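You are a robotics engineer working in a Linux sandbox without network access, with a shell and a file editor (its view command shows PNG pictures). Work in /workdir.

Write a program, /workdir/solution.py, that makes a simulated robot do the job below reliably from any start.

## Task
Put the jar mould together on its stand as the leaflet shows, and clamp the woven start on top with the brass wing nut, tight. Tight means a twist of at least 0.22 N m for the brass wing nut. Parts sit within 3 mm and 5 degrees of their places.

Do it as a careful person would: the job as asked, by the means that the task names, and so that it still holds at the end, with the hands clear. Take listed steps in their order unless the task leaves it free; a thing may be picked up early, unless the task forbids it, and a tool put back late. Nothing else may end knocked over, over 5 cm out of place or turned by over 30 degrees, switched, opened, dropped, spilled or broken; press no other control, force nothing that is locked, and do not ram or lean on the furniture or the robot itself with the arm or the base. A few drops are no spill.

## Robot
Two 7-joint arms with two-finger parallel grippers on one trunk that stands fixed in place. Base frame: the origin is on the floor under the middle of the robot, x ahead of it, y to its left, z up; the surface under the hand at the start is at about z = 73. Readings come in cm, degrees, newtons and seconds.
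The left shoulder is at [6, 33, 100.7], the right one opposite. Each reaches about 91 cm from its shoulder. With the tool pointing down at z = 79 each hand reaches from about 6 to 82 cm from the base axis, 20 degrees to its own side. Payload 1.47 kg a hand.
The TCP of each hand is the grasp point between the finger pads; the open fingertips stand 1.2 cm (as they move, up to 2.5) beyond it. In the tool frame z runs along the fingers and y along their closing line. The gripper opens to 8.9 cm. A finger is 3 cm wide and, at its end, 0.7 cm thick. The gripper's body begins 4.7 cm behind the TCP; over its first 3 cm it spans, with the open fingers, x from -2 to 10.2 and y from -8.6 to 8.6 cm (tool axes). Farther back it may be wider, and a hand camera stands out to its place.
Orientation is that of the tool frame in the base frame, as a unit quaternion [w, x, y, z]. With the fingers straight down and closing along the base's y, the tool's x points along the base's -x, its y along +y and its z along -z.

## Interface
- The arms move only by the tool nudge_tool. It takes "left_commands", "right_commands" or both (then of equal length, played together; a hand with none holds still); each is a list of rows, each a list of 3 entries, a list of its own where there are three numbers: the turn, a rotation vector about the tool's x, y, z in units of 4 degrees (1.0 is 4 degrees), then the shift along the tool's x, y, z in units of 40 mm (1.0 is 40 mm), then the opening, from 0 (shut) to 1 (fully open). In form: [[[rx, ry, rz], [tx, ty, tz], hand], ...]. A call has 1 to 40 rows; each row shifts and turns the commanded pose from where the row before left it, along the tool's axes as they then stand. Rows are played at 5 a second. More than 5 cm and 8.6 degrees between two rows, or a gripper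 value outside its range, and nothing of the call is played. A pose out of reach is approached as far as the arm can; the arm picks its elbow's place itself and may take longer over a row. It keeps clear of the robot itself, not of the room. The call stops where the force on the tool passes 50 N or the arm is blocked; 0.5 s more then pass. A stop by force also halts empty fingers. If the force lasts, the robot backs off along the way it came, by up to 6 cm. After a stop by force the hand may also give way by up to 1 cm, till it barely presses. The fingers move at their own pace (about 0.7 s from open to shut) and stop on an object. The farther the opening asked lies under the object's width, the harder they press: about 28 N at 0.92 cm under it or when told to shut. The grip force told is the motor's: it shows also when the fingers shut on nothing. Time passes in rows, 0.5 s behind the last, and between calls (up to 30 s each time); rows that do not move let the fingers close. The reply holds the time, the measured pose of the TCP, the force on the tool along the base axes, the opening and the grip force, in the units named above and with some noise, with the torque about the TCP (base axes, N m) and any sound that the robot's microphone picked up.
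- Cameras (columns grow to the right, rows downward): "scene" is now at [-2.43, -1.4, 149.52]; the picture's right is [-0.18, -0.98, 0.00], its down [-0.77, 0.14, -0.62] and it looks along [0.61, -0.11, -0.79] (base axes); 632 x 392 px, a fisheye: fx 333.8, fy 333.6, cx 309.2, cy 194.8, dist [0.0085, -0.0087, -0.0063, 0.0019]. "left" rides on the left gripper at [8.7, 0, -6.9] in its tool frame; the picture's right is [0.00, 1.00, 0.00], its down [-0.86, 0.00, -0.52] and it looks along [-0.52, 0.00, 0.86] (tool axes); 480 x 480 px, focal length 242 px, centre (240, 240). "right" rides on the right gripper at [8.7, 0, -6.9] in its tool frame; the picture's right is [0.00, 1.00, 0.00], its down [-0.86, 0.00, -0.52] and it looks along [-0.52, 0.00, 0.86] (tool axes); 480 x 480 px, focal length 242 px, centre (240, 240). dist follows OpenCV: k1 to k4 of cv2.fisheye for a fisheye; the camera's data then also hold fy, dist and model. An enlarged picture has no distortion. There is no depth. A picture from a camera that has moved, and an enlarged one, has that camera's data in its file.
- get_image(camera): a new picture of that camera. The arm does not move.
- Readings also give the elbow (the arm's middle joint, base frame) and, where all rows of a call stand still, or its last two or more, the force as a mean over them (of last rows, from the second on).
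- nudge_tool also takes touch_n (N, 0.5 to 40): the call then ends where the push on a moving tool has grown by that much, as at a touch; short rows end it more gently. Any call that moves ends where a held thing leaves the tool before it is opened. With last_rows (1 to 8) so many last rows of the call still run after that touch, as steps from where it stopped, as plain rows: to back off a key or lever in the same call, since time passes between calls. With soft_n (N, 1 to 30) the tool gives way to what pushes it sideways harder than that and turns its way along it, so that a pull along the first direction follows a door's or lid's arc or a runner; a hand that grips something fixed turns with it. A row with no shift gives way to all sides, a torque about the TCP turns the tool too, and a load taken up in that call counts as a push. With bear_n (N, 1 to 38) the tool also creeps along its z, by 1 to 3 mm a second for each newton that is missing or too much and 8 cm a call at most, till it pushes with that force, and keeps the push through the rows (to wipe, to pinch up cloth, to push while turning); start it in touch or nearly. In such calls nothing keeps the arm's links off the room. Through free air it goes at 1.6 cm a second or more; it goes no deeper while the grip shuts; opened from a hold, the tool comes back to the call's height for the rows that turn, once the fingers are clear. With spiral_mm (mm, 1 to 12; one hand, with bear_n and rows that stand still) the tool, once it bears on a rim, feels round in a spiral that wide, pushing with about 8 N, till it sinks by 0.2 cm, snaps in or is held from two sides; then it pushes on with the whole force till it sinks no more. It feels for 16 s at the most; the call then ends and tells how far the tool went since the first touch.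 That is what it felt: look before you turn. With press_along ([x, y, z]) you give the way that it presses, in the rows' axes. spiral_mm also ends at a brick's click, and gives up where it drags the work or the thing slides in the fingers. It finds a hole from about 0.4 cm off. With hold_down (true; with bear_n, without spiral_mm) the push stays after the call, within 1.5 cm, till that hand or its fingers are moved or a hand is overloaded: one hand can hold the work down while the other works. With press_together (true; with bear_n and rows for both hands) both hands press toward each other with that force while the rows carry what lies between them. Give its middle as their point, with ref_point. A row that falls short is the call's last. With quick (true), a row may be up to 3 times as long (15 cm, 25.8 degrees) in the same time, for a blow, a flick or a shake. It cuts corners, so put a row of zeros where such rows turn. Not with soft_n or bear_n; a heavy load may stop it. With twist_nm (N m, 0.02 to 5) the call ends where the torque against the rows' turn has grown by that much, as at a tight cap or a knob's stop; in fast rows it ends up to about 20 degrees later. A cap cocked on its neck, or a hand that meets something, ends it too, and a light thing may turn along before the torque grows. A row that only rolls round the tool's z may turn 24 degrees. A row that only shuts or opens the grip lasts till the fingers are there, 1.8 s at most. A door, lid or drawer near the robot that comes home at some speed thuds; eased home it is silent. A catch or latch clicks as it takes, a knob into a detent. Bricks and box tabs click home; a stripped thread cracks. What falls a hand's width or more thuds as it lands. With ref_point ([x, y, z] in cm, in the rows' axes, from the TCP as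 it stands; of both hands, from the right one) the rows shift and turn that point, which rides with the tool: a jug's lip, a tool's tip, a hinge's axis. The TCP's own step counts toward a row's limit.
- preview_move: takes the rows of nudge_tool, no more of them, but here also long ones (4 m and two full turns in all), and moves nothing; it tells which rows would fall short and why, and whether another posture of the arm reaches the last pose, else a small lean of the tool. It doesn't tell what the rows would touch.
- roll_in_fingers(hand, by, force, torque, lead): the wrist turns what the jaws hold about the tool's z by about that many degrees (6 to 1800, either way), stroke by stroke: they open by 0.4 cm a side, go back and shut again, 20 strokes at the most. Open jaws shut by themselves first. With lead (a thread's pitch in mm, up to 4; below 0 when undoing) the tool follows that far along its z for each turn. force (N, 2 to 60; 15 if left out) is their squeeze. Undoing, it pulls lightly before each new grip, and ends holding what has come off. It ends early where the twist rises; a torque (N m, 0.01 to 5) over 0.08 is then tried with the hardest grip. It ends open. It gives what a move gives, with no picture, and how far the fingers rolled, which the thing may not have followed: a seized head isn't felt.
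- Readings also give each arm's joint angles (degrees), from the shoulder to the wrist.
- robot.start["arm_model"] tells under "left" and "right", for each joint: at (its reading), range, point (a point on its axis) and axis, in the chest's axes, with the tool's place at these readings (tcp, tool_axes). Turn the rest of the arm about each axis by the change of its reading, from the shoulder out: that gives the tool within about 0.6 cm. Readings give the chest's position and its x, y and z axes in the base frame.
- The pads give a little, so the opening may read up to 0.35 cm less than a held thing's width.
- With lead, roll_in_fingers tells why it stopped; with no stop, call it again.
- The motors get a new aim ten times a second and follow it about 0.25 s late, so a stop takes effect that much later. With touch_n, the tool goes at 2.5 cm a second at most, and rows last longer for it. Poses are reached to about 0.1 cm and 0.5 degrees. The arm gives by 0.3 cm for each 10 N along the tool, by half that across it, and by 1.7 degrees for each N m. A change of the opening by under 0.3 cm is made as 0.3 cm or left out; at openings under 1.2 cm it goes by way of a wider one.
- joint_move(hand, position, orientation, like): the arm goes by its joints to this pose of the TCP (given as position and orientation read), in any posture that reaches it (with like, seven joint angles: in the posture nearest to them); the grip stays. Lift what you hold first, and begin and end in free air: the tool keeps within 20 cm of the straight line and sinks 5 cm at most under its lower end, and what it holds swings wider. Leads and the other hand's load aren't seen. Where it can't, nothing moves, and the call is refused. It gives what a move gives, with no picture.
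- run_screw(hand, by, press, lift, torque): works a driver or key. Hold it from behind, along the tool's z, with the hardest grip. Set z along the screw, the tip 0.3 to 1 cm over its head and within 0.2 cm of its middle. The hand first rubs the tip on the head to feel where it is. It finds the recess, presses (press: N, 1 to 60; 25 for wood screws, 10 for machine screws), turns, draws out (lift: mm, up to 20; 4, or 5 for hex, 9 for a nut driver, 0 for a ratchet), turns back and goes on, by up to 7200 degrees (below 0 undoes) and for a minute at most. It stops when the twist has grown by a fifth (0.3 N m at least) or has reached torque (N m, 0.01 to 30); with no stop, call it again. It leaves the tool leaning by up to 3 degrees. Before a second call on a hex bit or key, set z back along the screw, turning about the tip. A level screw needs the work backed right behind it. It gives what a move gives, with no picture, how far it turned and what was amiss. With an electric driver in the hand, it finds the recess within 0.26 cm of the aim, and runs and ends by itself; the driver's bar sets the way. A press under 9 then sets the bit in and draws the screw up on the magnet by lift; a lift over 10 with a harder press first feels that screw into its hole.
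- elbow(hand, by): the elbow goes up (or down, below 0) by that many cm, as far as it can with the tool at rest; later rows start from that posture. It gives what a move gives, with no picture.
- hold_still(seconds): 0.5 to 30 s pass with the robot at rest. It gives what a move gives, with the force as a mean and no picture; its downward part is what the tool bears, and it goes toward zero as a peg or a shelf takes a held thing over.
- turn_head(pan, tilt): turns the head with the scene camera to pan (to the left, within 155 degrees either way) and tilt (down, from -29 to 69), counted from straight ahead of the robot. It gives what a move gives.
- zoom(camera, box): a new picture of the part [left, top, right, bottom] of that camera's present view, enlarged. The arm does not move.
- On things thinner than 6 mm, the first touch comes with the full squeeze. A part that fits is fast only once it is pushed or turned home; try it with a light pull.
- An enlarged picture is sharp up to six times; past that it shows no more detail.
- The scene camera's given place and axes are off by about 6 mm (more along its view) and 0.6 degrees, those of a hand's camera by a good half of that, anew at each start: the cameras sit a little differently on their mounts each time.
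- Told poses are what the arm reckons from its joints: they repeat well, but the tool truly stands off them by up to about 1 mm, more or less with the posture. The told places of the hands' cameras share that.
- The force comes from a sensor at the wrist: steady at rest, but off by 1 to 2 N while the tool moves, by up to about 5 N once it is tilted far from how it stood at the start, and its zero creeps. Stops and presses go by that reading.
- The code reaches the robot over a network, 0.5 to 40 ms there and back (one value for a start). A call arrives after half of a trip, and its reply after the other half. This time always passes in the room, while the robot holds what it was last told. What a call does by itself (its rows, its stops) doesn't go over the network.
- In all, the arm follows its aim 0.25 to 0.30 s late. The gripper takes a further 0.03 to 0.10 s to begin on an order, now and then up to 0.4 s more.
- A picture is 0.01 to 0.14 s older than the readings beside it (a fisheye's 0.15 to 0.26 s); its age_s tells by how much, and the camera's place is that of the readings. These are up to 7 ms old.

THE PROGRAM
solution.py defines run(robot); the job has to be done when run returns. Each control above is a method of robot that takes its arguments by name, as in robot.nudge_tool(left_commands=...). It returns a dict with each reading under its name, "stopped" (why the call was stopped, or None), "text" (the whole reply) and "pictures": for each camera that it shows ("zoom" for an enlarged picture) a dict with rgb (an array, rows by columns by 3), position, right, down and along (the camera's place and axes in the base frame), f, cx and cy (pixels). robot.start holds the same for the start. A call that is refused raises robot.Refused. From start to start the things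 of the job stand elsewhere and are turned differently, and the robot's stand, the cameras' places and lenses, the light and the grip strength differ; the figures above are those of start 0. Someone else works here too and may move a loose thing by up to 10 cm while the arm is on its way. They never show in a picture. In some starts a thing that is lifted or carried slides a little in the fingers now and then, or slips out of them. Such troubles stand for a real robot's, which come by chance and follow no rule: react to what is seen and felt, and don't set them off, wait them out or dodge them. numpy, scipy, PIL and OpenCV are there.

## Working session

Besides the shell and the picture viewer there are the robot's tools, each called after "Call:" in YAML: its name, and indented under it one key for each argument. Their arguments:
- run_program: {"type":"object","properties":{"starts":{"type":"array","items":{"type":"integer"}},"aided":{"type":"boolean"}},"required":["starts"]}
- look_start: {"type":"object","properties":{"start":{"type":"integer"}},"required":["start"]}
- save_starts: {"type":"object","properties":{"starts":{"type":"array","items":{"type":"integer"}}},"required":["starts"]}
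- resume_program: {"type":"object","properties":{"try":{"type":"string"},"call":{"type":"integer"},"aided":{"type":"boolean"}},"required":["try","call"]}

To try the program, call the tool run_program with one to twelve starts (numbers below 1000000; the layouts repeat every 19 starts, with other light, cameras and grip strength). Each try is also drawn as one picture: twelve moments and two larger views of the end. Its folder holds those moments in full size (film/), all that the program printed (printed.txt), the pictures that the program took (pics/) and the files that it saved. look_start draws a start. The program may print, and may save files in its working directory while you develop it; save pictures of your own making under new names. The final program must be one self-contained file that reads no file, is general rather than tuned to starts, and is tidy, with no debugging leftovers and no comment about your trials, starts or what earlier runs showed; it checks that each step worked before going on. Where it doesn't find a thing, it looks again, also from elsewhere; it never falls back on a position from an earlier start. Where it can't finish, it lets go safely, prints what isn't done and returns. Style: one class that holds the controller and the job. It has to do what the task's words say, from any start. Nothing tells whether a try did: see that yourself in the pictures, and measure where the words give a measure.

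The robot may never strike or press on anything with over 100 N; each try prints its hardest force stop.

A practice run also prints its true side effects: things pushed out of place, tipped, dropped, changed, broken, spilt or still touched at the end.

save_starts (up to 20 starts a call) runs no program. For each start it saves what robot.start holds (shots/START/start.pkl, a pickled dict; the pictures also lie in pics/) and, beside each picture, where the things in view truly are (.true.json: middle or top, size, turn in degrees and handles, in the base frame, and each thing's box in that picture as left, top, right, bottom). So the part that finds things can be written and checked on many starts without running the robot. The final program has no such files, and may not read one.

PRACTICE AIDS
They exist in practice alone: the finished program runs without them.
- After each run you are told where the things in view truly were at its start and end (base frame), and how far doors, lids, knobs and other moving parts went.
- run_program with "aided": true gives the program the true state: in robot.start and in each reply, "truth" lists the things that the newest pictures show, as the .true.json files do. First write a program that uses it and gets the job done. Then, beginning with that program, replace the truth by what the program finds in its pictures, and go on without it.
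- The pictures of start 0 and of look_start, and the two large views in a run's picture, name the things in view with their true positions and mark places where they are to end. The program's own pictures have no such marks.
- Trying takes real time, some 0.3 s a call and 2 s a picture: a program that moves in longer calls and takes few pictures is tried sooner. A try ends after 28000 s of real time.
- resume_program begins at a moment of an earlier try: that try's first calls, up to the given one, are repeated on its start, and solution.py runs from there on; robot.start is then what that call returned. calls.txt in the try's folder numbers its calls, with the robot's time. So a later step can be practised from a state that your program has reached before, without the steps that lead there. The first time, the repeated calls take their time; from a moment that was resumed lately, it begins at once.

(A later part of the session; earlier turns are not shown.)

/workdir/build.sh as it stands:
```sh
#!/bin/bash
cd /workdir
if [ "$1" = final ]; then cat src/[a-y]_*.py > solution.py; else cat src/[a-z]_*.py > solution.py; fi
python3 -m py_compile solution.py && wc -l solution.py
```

```bash
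cd /workdir && sed -n 1,420p src/d_job.py
```

```text
# ---------------------------------------------------------------- the job

PARTS = (WIDE, NARROW, CORE, HOOP, DISC, NUT)
PLAIN = Record(way=[(0, 2.9)], slack=0.0, caught=0.9)      # the way to or from the table or a rack
PARK = {hand: pose((24, 50 * side, 112), 90 * side * Z) @ pose(turn=180 * Y)
        for hand, side in SIDE.items()}
PARK_JOINTS = [18, -57, -30, 125.5, -25.5, 106, -96]
EXTRA_MOVE = 3.0          # what it costs to set a part down on the way and take it anew
WORK_RADIUS = 58          # how far from the stand a part is looked for
GOOD_FIT = 0.55
MOST_TROUBLES = 25
TIGHT = 0.34              # N m, with a margin over what is asked


class MouldBuilder:
    """The controller and the job. A step that goes wrong raises RuntimeError."""

    def __init__(self, robot):
        self.robot, self.state = robot, robot.start
        self.errors = {camera: np.zeros(6) for camera in ('scene', *HANDS)}
        self.gaps = {hand: robot.start[hand + '_finger_gap'] for hand in HANDS}
        self.grips = {kind.name: list_grips(kind) for kind in PARTS}
        self.failures = Counter()
        self.table = 73.0
        self.things, self.tiles, self.holes, self.seats = [], [], [], []
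        self.stand = self.area = self.held = self.lens = None
        self.tight = False

    # ------------------------------------------------------------ moving

    def call(self, control, **arguments):
        try:
            self.state = {**self.state, **getattr(self.robot, control)(**arguments)}
        except self.robot.Refused as refusal:
            raise RuntimeError(f'{control} was refused: {refusal}') from refusal
        if self.held:
            self.held.part.pose = self.tool(self.held.hand) @ self.held.at
        return self.state

    def tool(self, hand):
        w, x, y, z = self.state[hand + '_orientation']
        return frame(*Rotation.from_quat([x, y, z, w]).as_matrix().T, self.state[hand + '_position'])

    def gap(self, hand):
        return self.state[hand + '_finger_gap']

    def play(self, hand, rows, **options):
        """Plays rows and tells whether something stopped them."""
        for first in range(0, len(rows), 40):
            self.call('nudge_tool', **{hand + '_commands': rows[first:first + 40]}, **options)
            stopped = self.state['stopped'] or ''
            if self.held and ('left the tool' in stopped or self.gap(hand) < self.held.gap - 0.2):
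                self.lose_hold()
            if stopped:
                return True
        return False

    def lose_hold(self):
        part, self.held = self.held.part, None
        self.things = self.others(part)
        raise RuntimeError(f'the {part.kind.name} slipped out of the fingers')

    def follow(self, hand, poses, step, turn, **options):
        rows = rows_through(self.tool(hand), poses, self.gaps[hand] / FULL_GAP, step, turn)
        return self.play(hand, rows, **options)

    def feel(self, hand, shift, touch, step=0.5):
        """Shifts the tool slowly and tells whether it touched something."""
        return self.follow(hand, [moved(self.tool(hand), shift)], step, 4, touch_n=touch)

    def set_gap(self, hand, gap):
        gap = float(np.clip(gap, 0, FULL_GAP))
        if gap != self.gaps[hand]:
            self.gaps[hand] = gap
            self.play(hand, [[[0, 0, 0], [0, 0, 0], gap / FULL_GAP]] * 3)

    def settle(self, hand, goal):
        """A short move that brings the tool, or the origin of what it holds, exactly to its place."""
        point = self.held.at[:3, 3] if self.held else np.zeros(3)
        touched = self.follow(hand, [goal], 0.5, 2, touch_n=6)
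        for _ in range(2):
            miss = (apply(goal, point) - apply(self.tool(hand), point)).round(1)
            if miss.any() and not touched:
                touched = self.feel(hand, miss, 6)
        if touched or norm(apply(goal, point) - apply(self.tool(hand), point)) > 0.3:
            raise RuntimeError(f'the {hand} hand is kept from its place')

    def others(self, *excepted):
        return [thing for thing in self.things if all(thing is not one for one in excepted)]

    def maps(self, *excepted):
        return height_maps(self.others(*excepted), self.table)

    def in_reach(self, hand, goals):
        """Whether the arm can go through these tool poses, one after the other."""
        marks = coordinates(hand, np.array([self.tool(hand), *goals]))
        poses = tool_at(hand, np.vstack([between(a, b, 14) for a, b in zip(marks, marks[1:])]))
        rows = rows_through(self.tool(hand), poses, self.gaps[hand] / FULL_GAP, 40, 120)
        try:
            return 'every row is in reach' in self.robot.preview_move(
                **{hand + '_commands': rows[:40]})['text']
        except self.robot.Refused:
            return False

    def travel(self, hand, goal):
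        """Takes the hand and its load to a tool pose, round whatever is in the way."""
        load = apply(self.held.at, self.held.part.kind.cloud) if self.held else np.zeros((0, 3))
        maps = self.maps(self.held and self.held.part)
        for level in (2, 1) if self.held else (3, 1):
            route = find_route(maps, hand, self.tool(hand), goal, self.gap(hand), load, level)
            if route is not None:
                break
        else:
            raise RuntimeError(f'there is no free way for the {hand} hand')
        stopped = self.follow(hand, route, 3, 8)
        if stopped or norm((self.tool(hand) - goal)[:3, 3]) > 1.5:
            raise RuntimeError(f'the {hand} hand did not get through')

    def park(self, hand):
        """Takes an arm out of the way and out of the head's view."""
        if np.allclose(self.state[hand + '_joint angles'], PARK_JOINTS, atol=12):
            return
        if self.stand:
            with suppress(RuntimeError):
                self.travel(hand, PARK[hand])
        if not np.allclose(self.state[hand + '_joint angles'], PARK_JOINTS, atol=12):
            rise = 106 - self.tool(hand)[2, 3]
            if rise > 0:
                self.feel(hand, rise * Z, 10)
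            x, y, z, w = Rotation.from_matrix(PARK[hand][:3, :3]).as_quat().tolist()
            self.call('joint_move', hand=hand, position=PARK[hand][:3, 3].tolist(),
                      orientation=[w, x, y, z], like=PARK_JOINTS)

    def make_room_for(self, hand):
        self.park(HANDS[hand == 'left'])

    # ------------------------------------------------------------ looking

    def zoom(self, camera, pixel, half, size):
        left, top = np.clip(pixel - half, 0, np.subtract(size, 2 * half)).astype(int).tolist()
        box = [left, top, left + 2 * half, top + 2 * half]
        return self.call('zoom', camera=camera, box=box)['pictures']['zoom']

    def scene_view(self, point, half=95):
        """An enlarged picture from the head's camera, so many of its pixels round a point."""
        lens, mount = self.lens, camera_pose(self.lens)
        matrix = np.array([[lens['f'], 0, lens['cx']], [0, lens['fy'], lens['cy']], [0, 0, 1]])
        pixel = cv2.fisheye.projectPoints(apply(inv(mount), point).reshape(1, 1, 3), np.zeros(3),
                                          np.zeros(3), matrix, np.array(lens['dist']))[0].ravel()
        picture = self.zoom('scene', pixel, half, lens['rgb'].shape[1::-1])
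        return make_view(picture, 'scene', mount, self.errors['scene'], [])

    def hand_view(self, hand, points, margin=1.0):
        """An enlarged picture from a hand's camera that takes in these points."""
        local = apply(inv(self.tool(hand) @ HAND_CAMERA), points)
        depth = local[:, 2:].clip(2)
        pixels, spare = 240 + 242 * local[:, :2] / depth, 242 * margin / depth
        low, high = (pixels - spare).min(0).clip(0, 480), (pixels + spare).max(0).clip(0, 480)
        picture = self.zoom(hand, (low + high) / 2, int(max(40, *(high - low) / 2)), (480, 480))
        return make_view(picture, hand, camera_pose(picture), self.errors[hand],
                         finger_things(self.tool(hand), self.gap(hand)))

    def look_at(self, hand, thing, margin=1.0):
        return self.hand_view(hand, apply(thing.pose, thing.kind.cloud), margin)

    def refit(self, thing, views, shift, turn, axes=np.eye(4)):
        """Corrects a thing's pose by about so much and tells how well the views bear it out."""
        prior, results = belief(thing, shift, turn, axes), []
        slid = match(thing.kind, [thing.pose], views[0], self.others(thing), 2 * np.max(shift))
        shares = 0.1, 0.05, 0.025, 0.012, 0.012
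        for thing.pose, first in [(prior.pose, 0), (prior.pose, 2)] + [(T, 1) for _, T in slid]:
            fit([prior], views, self.things, shares[first:])
            results.append((np.mean([quality(thing, view, self.things) for view in views]), thing.pose))
        goodness, thing.pose = max(results, key=lambda result: result[0])
        return goodness

    def survey(self):
        """Parks the arms and pictures the table with the head's camera."""
        for hand in HANDS:
            self.park(hand)
        self.call('turn_head', pan=0, tilt=52)
        self.lens = self.call('get_image', camera='scene')['pictures']['scene']
        self.tiles = [self.scene_view((55, y, self.table + 3)) for y in (-48, -12, 24)]

    def viewpoints(self, hand, thing, away):
        """The tool poses from which a hand's camera sees a thing from so far, with their costs."""
        turns = np.array([pose(turn=azimuth * Z) @ pose(turn=(180 - tilt) * Y)
                          for azimuth in range(0, 360, 15) for tilt in (-30, -15, 0, 15, 30)])
        tools = moved(turns, centre_of(thing) - apply(turns, apply(HAND_CAMERA, away * Z)))
        costs = strain(hand, tools, 2.0)
        costs[~is_free(self.maps(), 3, hand, tools, finger_points(FULL_GAP, 0))] = np.inf
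        tools, costs = tools[np.isfinite(costs)], costs[np.isfinite(costs)]
        points = apply(thing.pose, thing.kind.skin[::8])
        seen = [in_sight(thing, points, eye, self.things).mean()
                for eye in apply(tools, HAND_CAMERA[:3, 3])]
        return tools, costs + 8 * (1 - np.array(seen))

    def go_round(self, hand, thing, away, count):
        """Takes a hand's camera to up to so many unlike viewpoints on a thing, pausing at each."""
        self.make_room_for(hand)
        tools, costs = self.viewpoints(hand, thing, away)
        unlike = np.full(len(tools), 100.0)
        for _ in range(3 * count):
            if not count or not np.isfinite(costs).any():
                return
            way = distance(coordinates(hand, tools), coordinates(hand, self.tool(hand)))
            best = np.argmin(0.5 * costs + way / 40 - unlike / 25)
            costs[best] = np.inf
            if self.in_reach(hand, [tools[best]]):
                self.travel(hand, tools[best])
                unlike = np.minimum(unlike, angle_between(tools[:, :3, 0], tools[best, :3, 0])
                                    + angle_between(tools[:, :3, 2], tools[best, :3, 2]))
                count -= 1
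                yield

    # ------------------------------------------------------------ finding things

    def search(self, kind, views, poses, floor=None, places=None, within=None):
        """Likely poses of a kind, on a floor or on whatever is there, by quality; the best first."""
        height = np.mean([apply(T, kind.centre)[2] for T in poses])
        maps, found = self.maps(), []
        for view in views:
            points = places or [
                ray_point(view, spot, floor + height) if floor else landing(view, spot, maps, height)
                for spot in coloured_spots(kind, view, self.things, self.area, 5)]
            here = [np.append(point[:2], floor or max(point[2] - height, self.table))
                    for point in points if most_central(views, point) is view]
            found += sightings(kind, view, self.things, here, poses, within or 0.5 * kind.radius + 2.5)
        return sorted(found, key=lambda f: -f[0])

    def add(self, kind, T):
        self.things.append(Record(kind=kind, pose=T))
        return self.things[-1]

    def all_of(self, *kinds):
        return [thing for thing in self.things if any(thing.kind is kind for kind in kinds)]

    def find_laid_out(self, kind, places=None, within=None, views=None):
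        """Finds a thing that stands as the kit is laid out; None if there is none."""
        found = self.search(kind, views or self.tiles, resting_poses(kind, [Z], 15),
                            self.table + kind.foot, places, within)
        return self.add(kind, found[0][1]) if found and found[0][0] > 0.45 else None

    def find_kit(self):
        """Finds the stand, the racks with their staves and what else is in plain view."""
        self.things, self.stand = [], None
        places, bare = bare_table(self.tiles, self.table)
        if bare.sum() < 500:
            raise RuntimeError('the table is not in view')
        self.area = solid(np.vstack([places[bare] - Z, places[bare] + Z]))
        stand = self.find_laid_out(STAND)
        if not stand:
            raise RuntimeError('the stand is not in view')
        near = places[bare & (norm(places - centre_of(stand), axis=-1) < WORK_RADIUS)]
        self.area = solid(np.vstack([near - Z, near + Z]))
        racks = []
        for kind in (NARROW, WIDE):
            staves = [centre_of(stave) for _ in range(3) if (stave := self.find_laid_out(kind))]
            racks.append(staves and self.find_laid_out(RACK, [np.mean(staves, 0)], 17 - 5 * len(staves)))
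        if not all(racks):
            raise RuntimeError('the racks are not in view')
        leftward = centre_of(racks[1]) - centre_of(racks[0])
        stand.pose = max(twins(STAND, stand.pose), key=lambda T: T[:3, 1] @ leftward)
        behind = apply(stand.pose, (25, 0, 10))
        self.find_laid_out(LEAFLET, [behind], 20, [self.scene_view(behind, 190)])
        self.stand = stand
        self.find_laid_out(CORE)
        self.find_laid_out(HOOP)
        if disc := self.find_laid_out(DISC):
            self.find_laid_out(BOARD, [centre_of(disc)], 6)

    def feel_table(self, hand):
        """Measures the table's height with the shut fingertips."""
        maps = self.maps()
        tools = np.array([pose(spot + (tip_reach(0) + 1.5) * Z, roll * Z) @ pose(turn=180 * Y)
                          for spot in self.free_spots(4, maps) for roll in range(0, 360, 30)])
        costs = strain(hand, tools, 2.0) + distance(coordinates(hand, tools),
                                                    coordinates(hand, self.tool(hand))) / 40
        costs += 9 * ~is_free(maps, 1, hand, tools, finger_points(0, 0))
        self.set_gap(hand, 0)
        self.travel(hand, tools[costs.argmin()])
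        if not self.feel(hand, -3 * Z, 2.5, 0.2):
            raise RuntimeError('the table is not felt where it is seen')
        self.table = self.tool(hand)[2, 3] - tip_reach(0) + 0.04
        self.feel(hand, 1.5 * Z, 10)

    def calibrate(self):
        """Corrects all cameras and all poses together, from several looks at the same things."""
        views, known = list(self.tiles), self.others(*self.all_of(LEAFLET))
        for hand in HANDS:
            self.set_gap(hand, FULL_GAP)
            for _ in self.go_round(hand, self.stand, 33, 4):
                wide, close = (self.look_at(hand, self.stand, margin) for margin in (99, 1))
                line_up(wide, known)
                fixed = [belief(thing, 0.001, 0.001) for thing in known]
                fit(fixed, [wide], self.things, (0.2, 0.1, 0.05), wobble=2)
                close.nudge += wide.nudge
                views += [wide, close]
        cameras = {view.camera for view in views}
        self.level(known)
        fit([belief(thing, (3, 3, 0.3), (0.2, 0.2, 5)) for thing in known], views, self.things,
            (0.1, 0.07, 0.05, 0.025), 0.06, cameras)
        if min(quality(self.stand, view, self.things) for view in views[-1:len(self.tiles):-2]) < 0.4:
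            raise RuntimeError('the looks at the stand do not agree')
        self.table = self.stand.pose[2, 3] - STAND.foot
        self.feel_table(hand)
        self.level(known)
        fit([belief(thing, (1, 1, 0.005), (0.1, 0.1, 5)) for thing in known], views, self.things,
            (0.05, 0.025, 0.012, 0.012), 0.06, cameras)
        self.holes = [stave.pose[:3, 3] for stave in self.all_of(WIDE, NARROW)]
        for disc in self.all_of(DISC):
            self.add(PEG, pose(disc.pose[:3, 3]))
        return views

    def level(self, things):
        """Sets things upright at the heights at which the kit is laid out."""
        for thing in things:
            T = turned(thing.pose, turn_between(np.eye(4), with_up(thing.pose[:3, 2])), centre_of(thing))
            thing.pose = moved(T, (self.table + thing.kind.foot - T[2, 3]) * Z)

    def inspect(self, part):
        """Looks at a part from two sides and works out how it lies; tells whether it is there."""
        kind, centre = part.kind, centre_of(part)
        hand = min(HANDS, key=lambda hand: norm(SHOULDER[hand] - centre))
        self.set_gap(hand, FULL_GAP)
        views = [self.hand_view(hand, centre[None], kind.radius + 3)
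                 for _ in self.go_round(hand, part, 2 * kind.radius + 18, 2)]
        guess, self.things = part.pose, self.others(part)
        poses = resting_poses(kind, kind.rests, 15)
        found = [self.search(kind, [view], poses, places=[centre])[:5] for view in views]
        guesses = [guess]
        if len(found) == 2 and all(found):
            centres = [[apply(T, kind.centre) for _, T in some] for some in found]
            meeting = crossing(views, np.array([some[0] for some in centres]))
            for view, some, points in zip(views, found, centres):
                for (_, T), point in zip(some, points):
                    ray = unit(point - eye_of(view)[:3, 3])
                    guesses += [T, moved(T, ray * ((meeting - point) @ ray))]
        self.things.append(part)
        best = 0, guess
        for part.pose in guesses if views else ():
            fit([belief(part, 1, 10)], views, self.things, (0.15, 0.1, 0.05))
            best = max(best, (self.refit(part, views, 1, 10), part.pose), key=lambda b: b[0])
        part.pose = best[1]
        return best[0] > GOOD_FIT

    def outlooks(self):
        """Sets of views that between them cover the table: the head's first, then the hands'."""
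        yield self.tiles
        yield [self.scene_view((x, y, self.table)) for x, y in (
            (30, -40), (30, 10), (55, 60), (55, -80))]
        for x, y in ((0, 0), (15, 22), (15, -22), (-14, 22), (-14, -22), (5, 45), (5, -45)):
            spot = Record(kind=DISC, pose=moved(self.stand.pose, (x, y, -2)))
            hand = min(HANDS, key=lambda hand: norm(SHOULDER[hand] - centre_of(spot)))
            self.set_gap(hand, FULL_GAP)
            for _ in self.go_round(hand, spot, 32, 2):
                yield [self.look_at(hand, spot, 99)]

    def locate(self, kind):
        """Finds a part that may lie anywhere and any way up."""
        poses = resting_poses(kind, kind.rests, 15)
        for views in self.outlooks():
            tried = []
            for goodness, T in self.search(kind, views, poses):
                centre = apply(T, kind.centre)
                if goodness > 0.3 and len(tried) < 2 and all(norm(centre - c) > 4 for c in tried):
                    tried.append(centre)
                    part = self.add(kind, T)
                    if self.inspect(part):
                        return part
                    self.things = self.others(part)
        raise RuntimeError(f'the {kind.name} is nowhere to be seen')

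    def find_missing(self):
        """Looks for the parts whose places are not known, so that no route runs into them."""
        for kind in PARTS:
            with suppress(RuntimeError):
                for _ in range(sum(seat.kind is kind for seat in self.seats) - len(self.all_of(kind))):
                    self.locate(kind)

    def take_stock(self):
        """Forgets the parts that the head's camera does not see where they were."""
        self.survey()
        for part in self.all_of(*PARTS):
            view = most_central(self.tiles, centre_of(part))
            if outline(part, view, self.things, 100).share > 0.35:
                trial = Record(kind=part.kind, pose=part.pose)
                others = self.others(part)
                fit([belief(trial, 0.1, 1)], [view], others, (0.025, 0.012))
                if quality(trial, view, others) < 0.45 and not self.inspect(part):
                    self.things = others

    # ------------------------------------------------------------ planning

    def lay_out_seats(self):
        """The parts' places on the stand, in the leaflet's order."""
        places = [(kind, pose(SOCKET_RADIUS * heading(angle), angle * Z))
                  for kind, angles in ((WIDE, (270, 30, 150)), (NARROW, (90, 330, 210)))
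                  for angle in angles]
        places += [(kind, pose(z * Z)) for kind, z in (
            (CORE, 0), (HOOP, 10), (DISC, 11.75), (NUT, 12.95))]
        self.seats = [Record(kind=kind, pose=self.stand.pose @ T) for kind, T in places]

    def sits(self, part, seat):
        off = (part.pose - seat.pose)[:3, 3]
        if part.kind is NUT:
            return norm(off[:2]) < 0.5 and -1.2 < off[2] < 0.4 and part.pose[2, 2] > 0.99
        axes = (2, 0) if part.kind.symmetry == 1 else (2,)
        return (norm(off) < 0.45
                and all(angle_between(part.pose[:3, i], seat.pose[:3, i]) < 4.5 for i in axes))

    def is_seated(self, part):
        return any(self.sits(part, seat) for seat in self.seats if seat.kind is part.kind)

    def open_seats(self):
        return [seat for seat in self.seats
                if not any(self.sits(part, seat) for part in self.all_of(seat.kind))]

    def free_spots(self, radius, maps):
```

```bash
cd /workdir && sed -n 420,800p src/d_job.py
```

```text
    def free_spots(self, radius, maps):
        """A few bare places on the table, in front of the stand if it may be."""
        places, bare = bare_table(self.tiles, self.table)
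        empty = (bare & (room(maps, 1, places) > -1)).astype(np.uint8)
        room_around = cv2.distanceTransform(empty, cv2.DIST_L2, 5)
        spots = places[room_around >= min(radius + 3, room_around.max())]
        wishes = apply(self.stand.pose, [(-14, -15, 0), (-14, 0, 0), (-14, 15, 0)])
        return spots[np.unique(norm(spots - wishes[:, None], axis=2).argmin(1))]

    def rests(self, part, maps):
        """Poses in which a part can be set down on the way, by place and twin."""
        kind, spots = part.kind, self.free_spots(part.kind.radius, maps)
        if kind.symmetry > 1:
            shelves = [apply(rack.pose, y * Y) for rack in self.all_of(RACK) for y in (-4.7, 4.7)]
            poses = [pose(spot, a * Z) for spot in [*spots, *shelves * (kind is NUT)]
                     for a in range(0, 360 // kind.symmetry, 30)]
            if kind is NUT:
                poses += [self.stand.pose @ pose(2.15 * heading(a) + 12.05 * Z, (a + 90) * Z)
                          for a in range(0, 360, 30)]
        else:
            free = [hole for hole in self.holes if (room(maps, 0, hole + ring(4.5, 0.5)) > 0).all()]
            poses = [pose(hole, a * Z) for hole in free for a in range(0, 360, 30)]
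        up = part.pose[2, :3]
        ups = [*kind.lying] + [up] * all(angle_between(up, other) > 15 for other in (Z, *kind.lying))
        poses += [moved(T, spot - apply(T, kind.centre) * (1, 1, 0))
                  for spot in spots for T in resting_poses(kind, ups, 30)]
        return np.array([twins(kind, T)[::1 + kind.symmetry // 12] for T in poses])

    def moves(self, part, seat):
        """The moves that take a part to its seat or to a rest on the way there, the best first."""
        kind, grips, maps = part.kind, self.grips[part.kind.name], self.maps(part)
        starts, goals = twins(kind, part.pose), twins(kind, seat.pose)
        if kind is NUT:
            goals = twins(DISC, seat.pose)
        own, picks, puts, found = {}, {}, {}, []

        def offer(hand, ends, poses, manner):
            costs = own[hand] + picks[hand].min(1) + ends.min(1)
            found.extend((costs[i], hand, i, poses[ends[i].argmin()], manner)
                         for i in best_of_groups(grips, costs))

        for hand in HANDS:
            own[hand] = grips.cost + [self.failures[kind.name, hand, group] for group in grips.group]
            picks[hand] = grip_costs(maps, hand, grips, starts, PLAIN)
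            puts[hand] = grip_costs(maps, hand, grips, goals, kind)
            if kind is NUT:
                roll = coordinates(hand, goals @ grips.tool[:, None])[..., 5]
                puts[hand][~grips.plain[:, None] | (roll > -100)] = np.inf
            offer(hand, puts[hand], goals, kind)
        rests = self.rests(part, maps)
        if min((f[0] for f in found), default=np.inf) > EXTRA_MOVE + 1:
            stays = {hand: grip_costs(maps, hand, grips, rests.reshape(-1, 4, 4), PLAIN)
                     .reshape(-1, *rests.shape[:2]) for hand in HANDS}
            onward = np.full(len(rests), np.inf)
            for hand in HANDS * 2:
                stay = stays[hand].min(2)
                ends = own[hand] + np.minimum(puts[hand].min(1), (stay + onward).min(1))
                onward = np.minimum(onward, EXTRA_MOVE + (ends[:, None] + stay).min(0))
            for hand in HANDS:
                offer(hand, (stays[hand] + onward[:, None]).reshape(len(grips.cost), -1),
                      rests.reshape(-1, 4, 4), PLAIN)
        return [Record(cost=cost, hand=hand, start=starts[picks[hand][i].argmin()], goal=goal,
                       manner=manner, grip=Record(**{key: row[i] for key, row in vars(grips).items()}))
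                for cost, hand, i, goal, manner in sorted(found, key=lambda f: f[0])]

    def drags(self, part):
        """Ways to slide a part with the shut fingertips, behind it or on its top; the best first."""
        maps, centre = self.maps(part), centre_of(part)
        cloud, fingers = apply(part.pose, part.kind.cloud), finger_points(0, 0)
        shifts = np.arange(1, 13)[:, None, None] * ring(1, 0, range(0, 360, 20))
        least = min(room(maps, 0, cloud).min(), 0) - 0.3
        passable = ((room(maps, 0, cloud + shifts[..., None, :]).min(-1) > least)
                    & inside(self.area, centre * (1, 1, 0) + self.table * Z + shifts + 8 * unit(shifts)))
        shifts = shifts[2::3][passable.cumprod(0)[2::3] > 0]
        ends = moved(np.repeat(part.pose[None], len(shifts), 0), shifts)
        grips, spots = self.grips[part.kind.name], self.free_spots(part.kind.radius, maps)
        gains = np.min([(grip_costs(maps, hand, grips, ends, PLAIN) + grips.cost[:, None]).min(0)
                        for hand in HANDS], axis=0).clip(0, 12)
        gains += 0.3 * norm(centre + shifts[:, None] - spots, axis=2).min(1)
        turns = np.array([pose(turn=lean) @ pose(turn=roll * Z) @ pose(turn=180 * Y)
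                          for lean in (0 * Z, *ring(20, 0, range(0, 360, 45)), *ring(40, 0, range(0, 360, 45)))
                          for roll in range(0, 360, 45)])
        top = np.append(centre[:2], cloud[norm((cloud - centre)[:, :2], axis=1) < 1.5, 2].max())
        everything, found = self.maps(), []
        for shift, gain in zip(shifts, gains):
            behind = centre + unit(shift) * (((cloud - centre) @ unit(shift)).min() - 1.6)
            behind[2] -= room(maps, 0, behind)
            for tip, extra, cost in ((behind, unit(shift), gain), (top, 0 * Z, gain + 4)):
                tools = moved(turns, tip + 0.6 * Z - apply(turns, tip_reach(0) * Z))
                for hand in HANDS:
                    costs = np.where(is_free(everything, 0, hand, tools, fingers), cost, np.inf)
                    for share in np.linspace(0, 1, 4):
                        T = moved(tools, share * (shift + extra))
                        costs += np.where(is_free(maps, 0, hand, T, fingers), strain(hand, T) / 4, np.inf)
                    if np.isfinite(costs).any():
                        found.append(Record(cost=costs.min(), hand=hand, shift=shift + extra,
                                            tool=moved(tools[costs.argmin()], 1.5 * Z)))
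        return sorted(found, key=lambda drag: drag.cost)

    # ------------------------------------------------------------ handling

    def grasp(self, hand, part, grip, width, aim):
        self.set_gap(hand, aim)
        if not -0.25 < self.gap(hand) - width < 0.3 or self.state[hand + '_grip_force'] < 8:
            raise RuntimeError(f'the fingers did not get the {part.kind.name}')
        self.held = Record(hand=hand, part=part, grip=grip, gap=self.gap(hand),
                           at=inv(self.tool(hand)) @ part.pose)

    def pick(self, hand, part, grip):
        """Takes a part and lifts it clear."""
        back = pose(-(grip.depth + STAND_OFF) * Z)
        self.set_gap(hand, grip.gap)
        self.travel(hand, part.pose @ grip.tool @ back)
        before = part.pose
        if self.refit(part, [self.look_at(hand, part)], (0.5, 0.5, 0.06), (0.5, 0.5, 4)) < GOOD_FIT:
            self.things = self.others(part)
            raise RuntimeError(f'the {part.kind.name} is not where it was')
        grasp = part.pose @ grip.tool
        self.settle(hand, grasp @ back)
        if self.feel(hand, (grasp - self.tool(hand))[:3, 3], 4):
            if norm((grasp - self.tool(hand))[:3, 3]) > 0.4:
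                raise RuntimeError(f'the fingers met something on their way to the {part.kind.name}')
            self.feel(hand, 0.2 * Z, 10)
        self.grasp(hand, part, grip, grip.width, grip.width - grip.squeeze)
        self.held.at[1, 3] = inv(grip.tool)[1, 3]
        maps, cloud = self.maps(part), apply(part.pose, part.kind.cloud)
        rise = max(2.5, 0.8 - room(maps, 0, cloud).min())
        if self.feel(hand, rise * Z, 12):
            raise RuntimeError(f'the {part.kind.name} does not come free')
        self.check_hold()

    def check_hold(self):
        """Looks how the part sits in the fingers now; tells how far it has slid."""
        held = self.held
        view, before = self.look_at(held.hand, held.part), held.part.pose
        if self.refit(held.part, [view], (0.4, 0.03, 0.4), (1, 5, 1), self.tool(held.hand)) < 0.4:
            raise RuntimeError(f'the {held.part.kind.name} is not as it was in the fingers')
        held.at = inv(self.tool(held.hand)) @ held.part.pose
        return norm(apply(held.part.pose - before, held.part.kind.cloud), axis=1).max()

    def seeming_offset(self, hand, point):
        """How far off a point on the stand looks from where the hand is, by the stand and the mould."""
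        view = self.hand_view(hand, point + np.vstack([ring(3.5, 0), 1.5 * Z]), 0.5)
        told = eye_of(view)
        seated = [part for part in self.all_of(WIDE, NARROW, CORE, HOOP) if self.is_seated(part)]
        beliefs = [belief(part, (0.1, 0.1, 0.03), 0.5) for part in seated]
        fit([belief(self.stand, 0.001, 0.001), *beliefs], [view], self.things,
            (0.025, 0.012, 0.006, 0.006), wobble=0.1)
        for prior in beliefs:
            prior.thing.pose = prior.pose
        return apply(told @ inv(eye_of(view)), point) - point

    def put(self, goal, manner):
        """Carries the part to a pose and lowers it by touch, feeling round if it stops too high."""
        hand, part, held = self.held.hand, self.held.part, self.held
        stations = [moved(goal, offset_from(goal, offset)) for offset in manner.way]
        self.travel(hand, stations[0] @ inv(held.at))
        self.check_hold()
        if manner is not PLAIN:
            landmark = goal[:3, 3] + (13 * Z if manner is CORE else 0)
            offset = self.seeming_offset(hand, landmark)
            goal, *stations = (moved(T, offset) for T in (goal, *stations))
        for station in stations[:-1]:
            self.settle(hand, station @ inv(held.at))
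        maps = self.maps(part)
        for aside in (0 * Z, *ring(0.17, 0, range(0, 360, 60))):
            self.settle(hand, moved(stations[-1], aside) @ inv(held.at))
            heights = np.arange(0, manner.slack + 0.05, 0.1)
            tools = np.array([moved(goal, z * Z) @ inv(held.at) for z in heights])
            blocked = ~is_free(maps, 0, hand, tools, finger_points(held.grip.gap, held.grip.width))
            lowest = max(heights[blocked & (heights > 0.15)], default=-0.4)
            self.feel(hand, (goal[2, 3] + lowest - part.pose[2, 3]) * Z, 3.5, 0.3)
            if part.pose[2, 3] - goal[2, 3] < manner.caught:
                return
            self.feel(hand, (stations[-1] - part.pose)[2, 3] * Z, 12)
            self.check_hold()
        raise RuntimeError(f'the {part.kind.name} does not go into its place')

    def release(self):
        """Opens the fingers and draws them back."""
        held, self.held = self.held, None
        self.set_gap(held.hand, held.grip.gap)
        self.feel(held.hand, -(held.grip.depth + STAND_OFF) * self.tool(held.hand)[:3, 2], 8)

    def drag(self, part):
        """Draws a part that no grip can reach towards the open table."""
        for drag in self.drags(part)[:10]:
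            hand = drag.hand
            self.make_room_for(hand)
            if self.in_reach(hand, [drag.tool, moved(drag.tool, drag.shift - 2 * Z)]):
                break
        else:
            raise RuntimeError(f'no hand can get at the {part.kind.name}')
        self.set_gap(hand, 0)
        self.travel(hand, drag.tool)
        self.feel(hand, -4 * Z, 2.5, 0.3)
        self.follow(hand, [moved(self.tool(hand), drag.shift)], 0.6, 4, bear_n=3,
                    press_along=(-self.tool(hand)[2, :3]).tolist())
        self.feel(hand, 6 * Z, 10)
        self.things = self.others(part)
        self.survey()
        self.locate(part.kind)

    def set_aside(self):
        """Puts down what is held: on a proper rest if it can, else by touch on the open table."""
        held, hand, part = self.held, self.held.hand, self.held.part
        maps = self.maps(part)
        with suppress(RuntimeError):
            self.feel(hand, (1 - room(maps, 0, apply(part.pose, part.kind.cloud)).min()).clip(0) * Z, 12)
            rests = self.rests(part, maps).reshape(-1, 4, 4)
            grips = Record(**{key: np.array([value]) for key, value in vars(held.grip).items()})
            costs = grip_costs(maps, hand, grips, rests, PLAIN)[0]
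            if np.isfinite(costs).any():
                self.put(rests[costs.argmin()], PLAIN)
                return self.release()
        if self.held:
            with suppress(RuntimeError):
                spot = min(self.free_spots(part.kind.radius, maps), key=lambda spot: norm(spot - centre_of(part)))
                self.travel(hand, moved(self.tool(hand), spot + (part.kind.radius + 3) * Z - centre_of(part)))
        if self.held:
            self.feel(hand, (self.table - self.tool(hand)[2, 3]) * Z, 3)
            self.release()

    def bring(self, part, seat):
        """Takes a part to its seat, or one move nearer to it."""
        for move in self.moves(part, seat)[:25]:
            grip, hand = move.grip, move.hand
            self.make_room_for(hand)
            gate = moved(move.goal, offset_from(move.goal, move.manner.way[0]))
            if self.in_reach(hand, np.array([move.start, gate, move.goal]) @ grip.tool):
                break
        else:
            return self.drag(part)
        self.failures[part.kind.name, hand, grip.group] += 1
        part.pose = move.start
        self.pick(hand, part, grip)
        self.put(move.goal, move.manner)
        if move.manner is NUT:
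            self.turn_nut(hand, ref_point=self.held.at[:3, 3].tolist())
        self.release()
        if move.manner is not NUT:
            part.pose = move.goal
        spread = (0.3, 2) if move.manner is PLAIN else ((0.1, 0.1, 0.3), 0.7)
        goodness = self.refit(part, [self.look_at(hand, part)], *spread)
        if goodness < (0.7 if move.manner is PLAIN else 0.4) and not self.inspect(part):
            self.things = self.others(part)
            raise RuntimeError(f'the {part.kind.name} is not where it was put')
        if self.sits(part, seat) and move.manner is not NUT:
            part.pose = move.goal
        self.failures[part.kind.name, hand, grip.group] -= 1

    # ------------------------------------------------------------ the wing nut

    def roll(self, hand, angle, step, **options):
        """Rolls the tool about its own axis; a positive angle tightens a nut."""
        count = int(np.ceil(abs(angle) / step))
        row = [[0, 0, angle / count / 4], [0, 0, 0], self.gaps[hand] / FULL_GAP]
        return self.play(hand, [row] * count, **options)

    def turn_nut(self, hand, **options):
        """Turns the held nut as far as the wrist can, under a light push; tells whether it bound."""
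        angle = 120 - coordinates(hand, self.tool(hand))[5]
        return self.roll(hand, angle, 10, bear_n=3, twist_nm=0.1, **options)

    def twist(self, hand):
        self.play(hand, [[[0, 0, 0], [0, 0, 0], self.gaps[hand] / FULL_GAP]] * 3)
        return self.state[hand + '_wrist_torque'][2]

    def pull_tight(self, hand, zero):
        """Turns the nut on by small steps while it resists; tells whether it has come tight."""
        for step in range(18):
            self.roll(hand, 2, 1)
            twist = self.twist(hand) - zero
            if twist > TIGHT:
                return True
            if twist < 0.015 * (step - 4):
                break
        return False

    def wing_grasp(self, hand, nut, centre):
        """The upright tool pose on the nut's wings from which the wrist can make half a turn."""
        along = unit(nut.pose[:3, 0] * (1, 1, 0))
        at = np.append(centre[:2], nut.pose[2, 3] + 1.35 + tip_reach(0.4))
        tools = np.array([frame(x, np.cross(-Z, x), -Z, at) for x in (along, -along)])
        return tools[abs(coordinates(hand, tools)[:, 5] + 60).argmin()]

    def tighten(self):
        """Runs the nut down in half turns and tightens it by the wrist's torque reading."""
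        nut, = self.all_of(NUT)
        centre = self.stand.pose[:3, 3]
        hand = min(HANDS, key=lambda hand: strain(hand, self.wing_grasp(hand, nut, centre))
                   + 0.01 * norm(self.tool(hand)[:3, 3] - centre))
        self.make_room_for(hand)
        self.set_gap(hand, 5.9)
        self.travel(hand, moved(self.wing_grasp(hand, nut, centre), 2.5 * Z))
        if self.refit(nut, [self.look_at(hand, nut)], 0.2, (0.3, 0.3, 15)) < 0.4:
            self.things = self.others(nut)
            raise RuntimeError('the wing nut is not on the rod')
        centre, top = nut.pose[:3, 3], nut.pose[2, 3]
        grip = Record(gap=2.5, depth=1.0)
        for stroke in range(24):
            self.settle(hand, self.wing_grasp(hand, nut, centre))
            zero = self.twist(hand)
            self.grasp(hand, nut, grip, 0.4, 0)
            if self.turn_nut(hand):
                self.tight = self.pull_tight(hand, zero)
            if self.tight:
                return self.release()
            if stroke > 5 and top - nut.pose[2, 3] < 0.03 * stroke:
                self.release()
                raise RuntimeError('the wing nut does not take the thread')
            self.held = None
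            self.set_gap(hand, 5.9)
            self.roll(hand, -180, 20)
        raise RuntimeError('the wing nut does not come tight')

    # ------------------------------------------------------------ the whole

    def assemble(self):
        """Seats the parts in the leaflet's order; of like parts, one that has fallen goes first."""
        for _ in range(30):
            seats = self.open_seats()
            if not seats:
                return
            seat = seats[0]
            loose = [part for part in self.all_of(seat.kind) if not self.is_seated(part)]
            self.bring(min(loose or [self.locate(seat.kind)],
                           key=lambda part: norm(centre_of(part) - centre_of(seat))
                           + 50 * (part.pose[2, 2] > 0.9)), seat)
        raise RuntimeError('the parts do not stay in their places')

    def back_off(self):
        """Sets down what is held and raises the hands."""
        if self.held:
            with suppress(RuntimeError):
                self.set_aside()
        for hand in HANDS:
            tool = self.tool(hand)
            if tool[2, 3] < self.table + 22:
                self.set_gap(hand, max(self.gaps[hand], self.gap(hand) + 1))
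                self.feel(hand, -3 * tool[:3, 2], 8)
                self.feel(hand, (self.table + 22 - self.tool(hand)[2, 3]) * Z, 8)

    def attempt(self):
        """Looks how things stand and does what is left of the job."""
        if self.seats:
            self.take_stock()
        else:
            self.survey()
            self.find_kit()
            self.calibrate()
            self.lay_out_seats()
        if not self.tight:
            self.find_missing()
            self.assemble()
            self.tighten()
            self.take_stock()

    def do_job(self):
        troubles = []
        while len(troubles) < MOST_TROUBLES and troubles[-5:] != troubles[-1:] * 5 or not troubles:
            try:
                self.attempt()
                break
            except RuntimeError as trouble:
                troubles.append(str(trouble))
                print(f'Trouble: {trouble}.')
                with suppress(RuntimeError):
                    self.back_off()
        for hand in HANDS:
            with suppress(RuntimeError):
                self.park(hand)
        left = [f'{seat.kind.name} not seen in its place' for seat in self.open_seats()]
        left += ['wing nut not tight'] * (not self.tight) + ['nothing put together'] * (not self.seats)
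        print('Not done: ' + ', '.join(left) if left else 'The mould is together and the wing nut is tight.')


def run(robot):
    MouldBuilder(robot).do_job()
```

```bash
cd /workdir && cat src/z_debug.py lg.sh sub.py && ./build.sh
```

```text
FORCE = {}
import time as _time, pickle as _pickle
_log = open('log.txt', 'w')
def log(*a):
    print(*a, file=_log, flush=True)
def _draw(v, things, k=1):
    im = np.ascontiguousarray(v.rgb[..., ::-1]).copy()
    for t in things:
        for u, w in outline(t, v, [x for x in _B.things if x.pose is not t.pose], 500).pixels: im[int(round(w)), int(round(u))] = (255, 255, 0)
    return im
_make_view = make_view
def make_view(picture, *a):
    v = _make_view(picture, *a); v.rgb = picture['rgb']; return v
def _p(T):
    f = lambda v, n: ','.join('%g' % (round(x, n) + 0) for x in v)
    return '(%s) ' % f(T[:3, 3], 2) + ('yaw%.0f' % np.degrees(np.arctan2(T[1, 0], T[0, 0])) if T[2, 2] > .998 else 'z(%s) x(%s)' % (f(T[:3, 2], 2), f(T[:3, 0], 2)))
_NAMES = {'wide stave': 'wide', 'narrow stave': 'narrow', 'core': 'core', 'hoop': 'neck hoop', 'woven start': 'woven jar', 'wing nut': 'wing nut'}
class Debug(MouldBuilder):
    n = 0; calls = 0; quiet = False
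    def t(self): return '[%d %.0fs]' % (self.calls, self.state['time'])
    def call(self, control, **kw):
        self.calls += 1
        r = super().call(control, **kw)
        if r.get('stopped'):
            h = 'left' if 'left_commands' in kw else 'right'
            log('     stop', self.t(), r['stopped'][11:60].replace(' hand): the force on the tool', ''), r[h + '_finger_gap'], self.held.part.pose[:3, 3].round(2) if self.held else r[h + '_position'])
        if 'sound' in r['text'] or 'hear' in r['text']: log('     SOUND', self.t(), [l for l in r['text'].split('\n') if 'sound' in l or 'hear' in l])
        if r.get('truth') and r['truth'] is not getattr(self, 'truth', None):
            self.truth = r['truth']; self.seen = getattr(self, 'seen', {})
            for t in self.truth:
                if any(k in t['name'] for k in ('core', 'neck hoop', 'woven jar', 'wing nut')):
                    old = self.seen.get(t['name']); self.seen[t['name']] = t['centre']
                    if old and norm(np.subtract(old, t['centre'])) > 1 and not (self.held and _NAMES[self.held.part.kind.name] in t['name']): log('     MOVED', self.t(), t['name'], old, t['centre'], t['tilt'])
        return r
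    def in_reach(self, hand, goals):
        self.calls += 1
        ok = super().in_reach(hand, goals)
        if not ok: log('     not in reach', hand, coordinates(hand, np.array(goals)).round(2).tolist())
        return ok
    def true(self, thing):
        c = [t for t in getattr(self, 'truth', []) if _NAMES.get(thing.kind.name, '?') in t['name']]
        if not c: return ''
        t = min(c, key=lambda t: norm(t['centre'] - centre_of(thing)))
        return 'TRUE %s yaw %s tilt %s' % (t['centre'], t['yaw'], t['tilt'])
    def save(self, tag, views, things):
        self.n += 1
        cv2.imwrite('d%03d_%s.jpg' % (self.n, tag), np.hstack([cv2.resize(_draw(v, things), (480, 480)) for v in views]))
        return 'd%03d' % self.n
    def refit(self, thing, views, *a):
        b = thing.pose; q = super().refit(thing, views, *a)
        if not self.quiet:
            log('   refit', self.t(), self.save(thing.kind.name[:4], views, [thing]), 'q %.2f' % q, 'd', (centre_of(thing) - apply(b, thing.kind.centre)).round(2), turn_between(b, thing.pose).round(1), 'at', thing.pose[:3, 3].round(2), self.true(thing))
        return q
    def hand_view(self, *a):
        self.last_views = getattr(self, 'last_views', [])[-1:] + [super().hand_view(*a)]
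        return self.last_views[-1]
    def inspect(self, part):
        self.quiet = True; b = part.pose
        try: ok = super().inspect(part)
        finally: self.quiet = False
        log(' inspect', self.t(), part.kind.name, ok, self.save('insp', self.last_views, [part]), [round(float(quality(part, v, self.things)), 2) for v in self.last_views], 'from', _p(b), 'to', _p(part.pose), self.true(part))
        return ok
    def calibrate(self):
        views = super().calibrate()
        self.dump(); log('calibrated', self.t(), {k: e.round(2).tolist() for k, e in self.errors.items()}, 'table %.2f' % self.table, 'nudges', np.abs([v.nudge for v in views]).max(0).round(2))
        log('   ', ' | '.join('%s %s' % (t.kind.name[:4], t.pose[:3, 3].round(2).tolist()) for t in self.things), 'yaw', turn_between(np.eye(4), self.stand.pose).round(2))
        cv2.imwrite('calib.jpg', np.vstack([np.hstack([_draw(v, self.things) for v in views[3 + k::2]]) for k in (0, 1)]))
    def seeming_offset(self, hand, point):
        d = super().seeming_offset(hand, point); log('   offset', d.round(2), self.save('stand', self.last_views[-1:], [self.stand] + [p for p in self.all_of(*PARTS) if self.is_seated(p)])); return d
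    def moves(self, part, seat):
        m = super().moves(part, seat); self.last_moves = m; return m
    def pick(self, hand, part, grip):
        m = self.last_pick = [m for m in self.last_moves if m.grip is grip][0]
        log('PICK', self.t(), part.kind.name, hand, 'group', grip.group, 'depth %.2f cost %.1f' % (grip.depth, m.cost), _p(part.pose), '->', 'REST' if m.manner is PLAIN else 'seat', _p(m.goal))
        super().pick(hand, part, grip); log('   held gap', self.held.gap)
    def put(self, goal, manner):
        super().put(goal, manner); log('   put', self.t(), (self.held.part.pose - goal)[:3, 3].round(2), self.state[self.held.hand + '_wrist_force'])
    def twist(self, hand):
        t = super().twist(hand); log('     twist', t, self.tool(hand)[:3, 3], self.gap(hand), self.state[hand + '_wrist_force'], self.state[hand + '_joint angles'][6]); return t
    def dump(self):
        _pickle.dump(dict(things=[(t.kind.name, t.pose) for t in self.things], errors=self.errors, table=self.table, holes=self.holes, area=self.area and self.area.corners, failures=dict(self.failures)), open('state%d.pkl' % self.calls, 'wb'))
    def drag(self, part):
        d = self.drags(part); log('DRAG', self.t(), part.kind.name, _p(part.pose), len(d), d and (d[0].hand, round(d[0].cost, 1), d[0].shift.round(1), _p(d[0].tool))); self.dump()
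        super().drag(part)
    def grasp(self, hand, *a):
        try: super().grasp(hand, *a)
        except RuntimeError: log('     gap', self.gap(hand), self.state[hand + '_grip_force'], self.tool(hand)[:3, 3]); raise
    def set_aside(self):
        log('SET ASIDE', self.t()); super().set_aside()
    rng = None; dropped = None
    def travel(self, hand, goal):
        if FORCE and self.held and self.last_pick.manner is not PLAIN:
            if self.rng is None: self.rng = np.random.default_rng(int(abs(self.errors['left'][0]) * 1e6)); self.dropped = Counter()
            key = (self.held.part.kind.name, len(self.open_seats()))
            if self.dropped[key] < FORCE.get(key[0], 0):
                self.dropped[key] += 1; self.drop_at = self.rng.uniform(0.03, 1)
        super().travel(hand, goal)
    drop_at = None
    def play(self, hand, rows, **options):
        if self.drop_at is not None:
            k = int(self.drop_at * len(rows)); self.drop_at = None; gap = self.held.grip.gap + 1
            rows = rows[:k] + [[r[0], r[1], min(1, gap / FULL_GAP)] for r in rows[k:k + 3]]; self.gaps[hand] = min(gap, FULL_GAP)
            super().play(hand, rows, **options); log('FORCED DROP', self.t(), k, _p(self.held.part.pose)); self.lose_hold()
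        return super().play(hand, rows, **options)
    def back_off(self):
        import sys, traceback
        log('BACK OFF', self.t()); self.dump(); super().back_off()
def run(robot):
    global _B, print
    _print = print
    def print(*a, **k):
        if 'file' not in k: log('##', *a)
        _print(*a, **k)
    _B = Debug(robot); t = _time.process_time()
    _B.do_job(); log('END', _B.t(), 'cpu %.0f' % (_time.process_time() - t))
#!/bin/bash
# lg.sh rundir from-pattern lines
sed -n "/$2/,\$p" runs/$1/log.txt | sed 's/   */ /g; s/\. /./g; s/\[ /[/g' | cut -c1-${4:-200} | head -${3:-100}
def sub(f,a,b,n=1):
    f={'a':'src/a_models.py','b':'src/b_vision.py','c':'src/c_arm.py','d':'src/d_job.py','z':'src/z_debug.py'}.get(f,f)
    s=open(f).read(); assert s.count(a)==n,(f,a,s.count(a)); open(f,'w').write(s.replace(a,b))
def between(f,a,b,new):
    f={'a':'src/a_models.py','b':'src/b_vision.py','c':'src/c_arm.py','d':'src/d_job.py','z':'src/z_debug.py'}.get(f,f)
    s=open(f).read(); assert s.count(a)==1,(f,a,s.count(a)); i=s.index(a); j=s.index(b,i+1) if b else len(s)
    open(f,'w').write(s[:i]+new+s[j:])
1841 solution.py
```

Call:
run_program:
  starts: [9,12]
  aided: true

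```text
start 9: the program ran to its end; ended at 993 s after 554 calls; force stops 0; side effects: none; picture: runs/028_start9/film.png
truly, at the start (base frame, cm): wide mould stave middle [58.5, 19.0, 80.3], turned -180.0 degrees; narrow key stave middle [58.5, -34.0, 80.3], turned -180.0 degrees; wide mould stave middle [58.5, 9.5, 80.3], turned -180.0 degrees; narrow key stave middle [58.5, -43.5, 80.3], turned 180.0 degrees; wide mould stave middle [58.5, 0.0, 80.3], turned -180.0 degrees; narrow key stave middle [58.5, -53.0, 80.3], turned 180.0 degrees; round mould core middle [36.1, 6.7, 78.9], turned 92.0 degrees; brass neck hoop middle [45.6, 18.1, 73.8], turned -116.0 degrees; woven jar start middle [43.0, -37.0, 75.4], turned 90.0 degrees; brass wing nut middle [42.3, -44.6, 74.7], turned -79.0 degrees; split rim peg middle [42.0, 41.6, 76.4], turned 0.0 degrees
truly, at the end (base frame, cm): wide mould stave middle [50.2, -14.8, 81.7], turned 150.0 degrees; narrow key stave middle [54.0, -12.7, 81.7], turned 90.0 degrees; wide mould stave middle [57.8, -14.8, 81.6], turned 31.0 degrees; wide mould stave middle [54.0, -21.3, 81.7], turned -90.0 degrees; narrow key stave middle [50.2, -19.2, 81.7], turned -151.0 degrees; round mould core middle [54.0, -17.0, 82.3], turned -42.0 degrees; brass neck hoop middle [54.1, -17.0, 87.2], turned 116.0 degrees; woven jar start middle [53.9, -17.0, 88.4], turned 120.0 degrees; brass wing nut middle [54.0, -17.0, 89.8], turned -61.0 degrees; split rim peg middle [42.0, 48.4, 76.4], turned 0.0 degrees; split rim peg middle [42.0, 51.8, 76.4], turned 0.0 degrees; split rim peg middle [42.0, 45.0, 76.4], turned 0.0 degrees; split rim peg middle [42.0, 55.2, 76.4], turned 0.0 degrees; split rim peg middle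 [42.0, 41.6, 76.4], turned 0.0 degrees; split rim peg middle [42.0, 58.6, 76.4], turned 0.0 degrees; split rim peg middle [42.0, 62.0, 76.4], turned 0.0 degrees
Trouble: the woven start does not go into its place.
Trouble: the woven start slipped out of the fingers.
Trouble: the fingers did not get the woven start.
Trouble: the fingers did not get the woven start.
The mould is together and the wing nut is tight.

start 12: the program ran to its end; ended at 749 s after 403 calls; force stops 0; side effects: none; picture: runs/028_start12/film.png
truly, at the start (base frame, cm): wide mould stave middle [53.4, 19.0, 80.3], turned -180.0 degrees; narrow key stave middle [53.5, -34.0, 80.3], turned -180.0 degrees; wide mould stave middle [53.4, 9.5, 80.3], turned -180.0 degrees; narrow key stave middle [53.5, -43.5, 80.3], turned -180.0 degrees; wide mould stave middle [53.5, 0.0, 80.3], turned -180.0 degrees; narrow key stave middle [53.5, -53.0, 80.3], turned -180.0 degrees; round mould core middle [39.4, -7.0, 78.9], turned -130.0 degrees; brass neck hoop middle [40.2, 8.0, 73.8], turned -142.0 degrees; woven jar start middle [38.0, -37.0, 75.4], turned 90.0 degrees; brass wing nut middle [38.3, -44.0, 74.7], turned 132.0 degrees; split rim peg middle [37.0, 41.6, 76.4], turned 0.0 degrees
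truly, at the end (base frame, cm): wide mould stave middle [45.2, -14.8, 81.6], turned 150.0 degrees; narrow key stave middle [49.0, -12.6, 81.7], turned 90.0 degrees; wide mould stave middle [52.8, -14.8, 81.7], turned 30.0 degrees; wide mould stave middle [49.0, -21.3, 81.6], turned -90.0 degrees; narrow key stave middle [45.3, -19.1, 81.6], turned -150.0 degrees; round mould core middle [49.1, -16.9, 82.3], turned -122.0 degrees; brass neck hoop middle [49.1, -17.0, 87.2], turned 85.0 degrees; woven jar start middle [49.0, -16.9, 88.4], turned -119.0 degrees; brass wing nut middle [49.0, -17.0, 89.8], turned 65.0 degrees; split rim peg middle [37.0, 48.4, 76.4], turned 0.0 degrees; split rim peg middle [37.0, 51.8, 76.4], turned 0.0 degrees; split rim peg middle [37.0, 45.0, 76.4], turned 0.0 degrees; split rim peg middle [37.0, 55.2, 76.4], turned 0.0 degrees; split rim peg middle [37.0, 41.6, 76.4], turned 0.0 degrees; split rim peg middle [37.0, 58.6, 76.4], turned 0.0 degrees; split rim peg middle [37.0, 62.0, 76.4], turned 0.0 degrees
The mould is together and the wing nut is tight.
```

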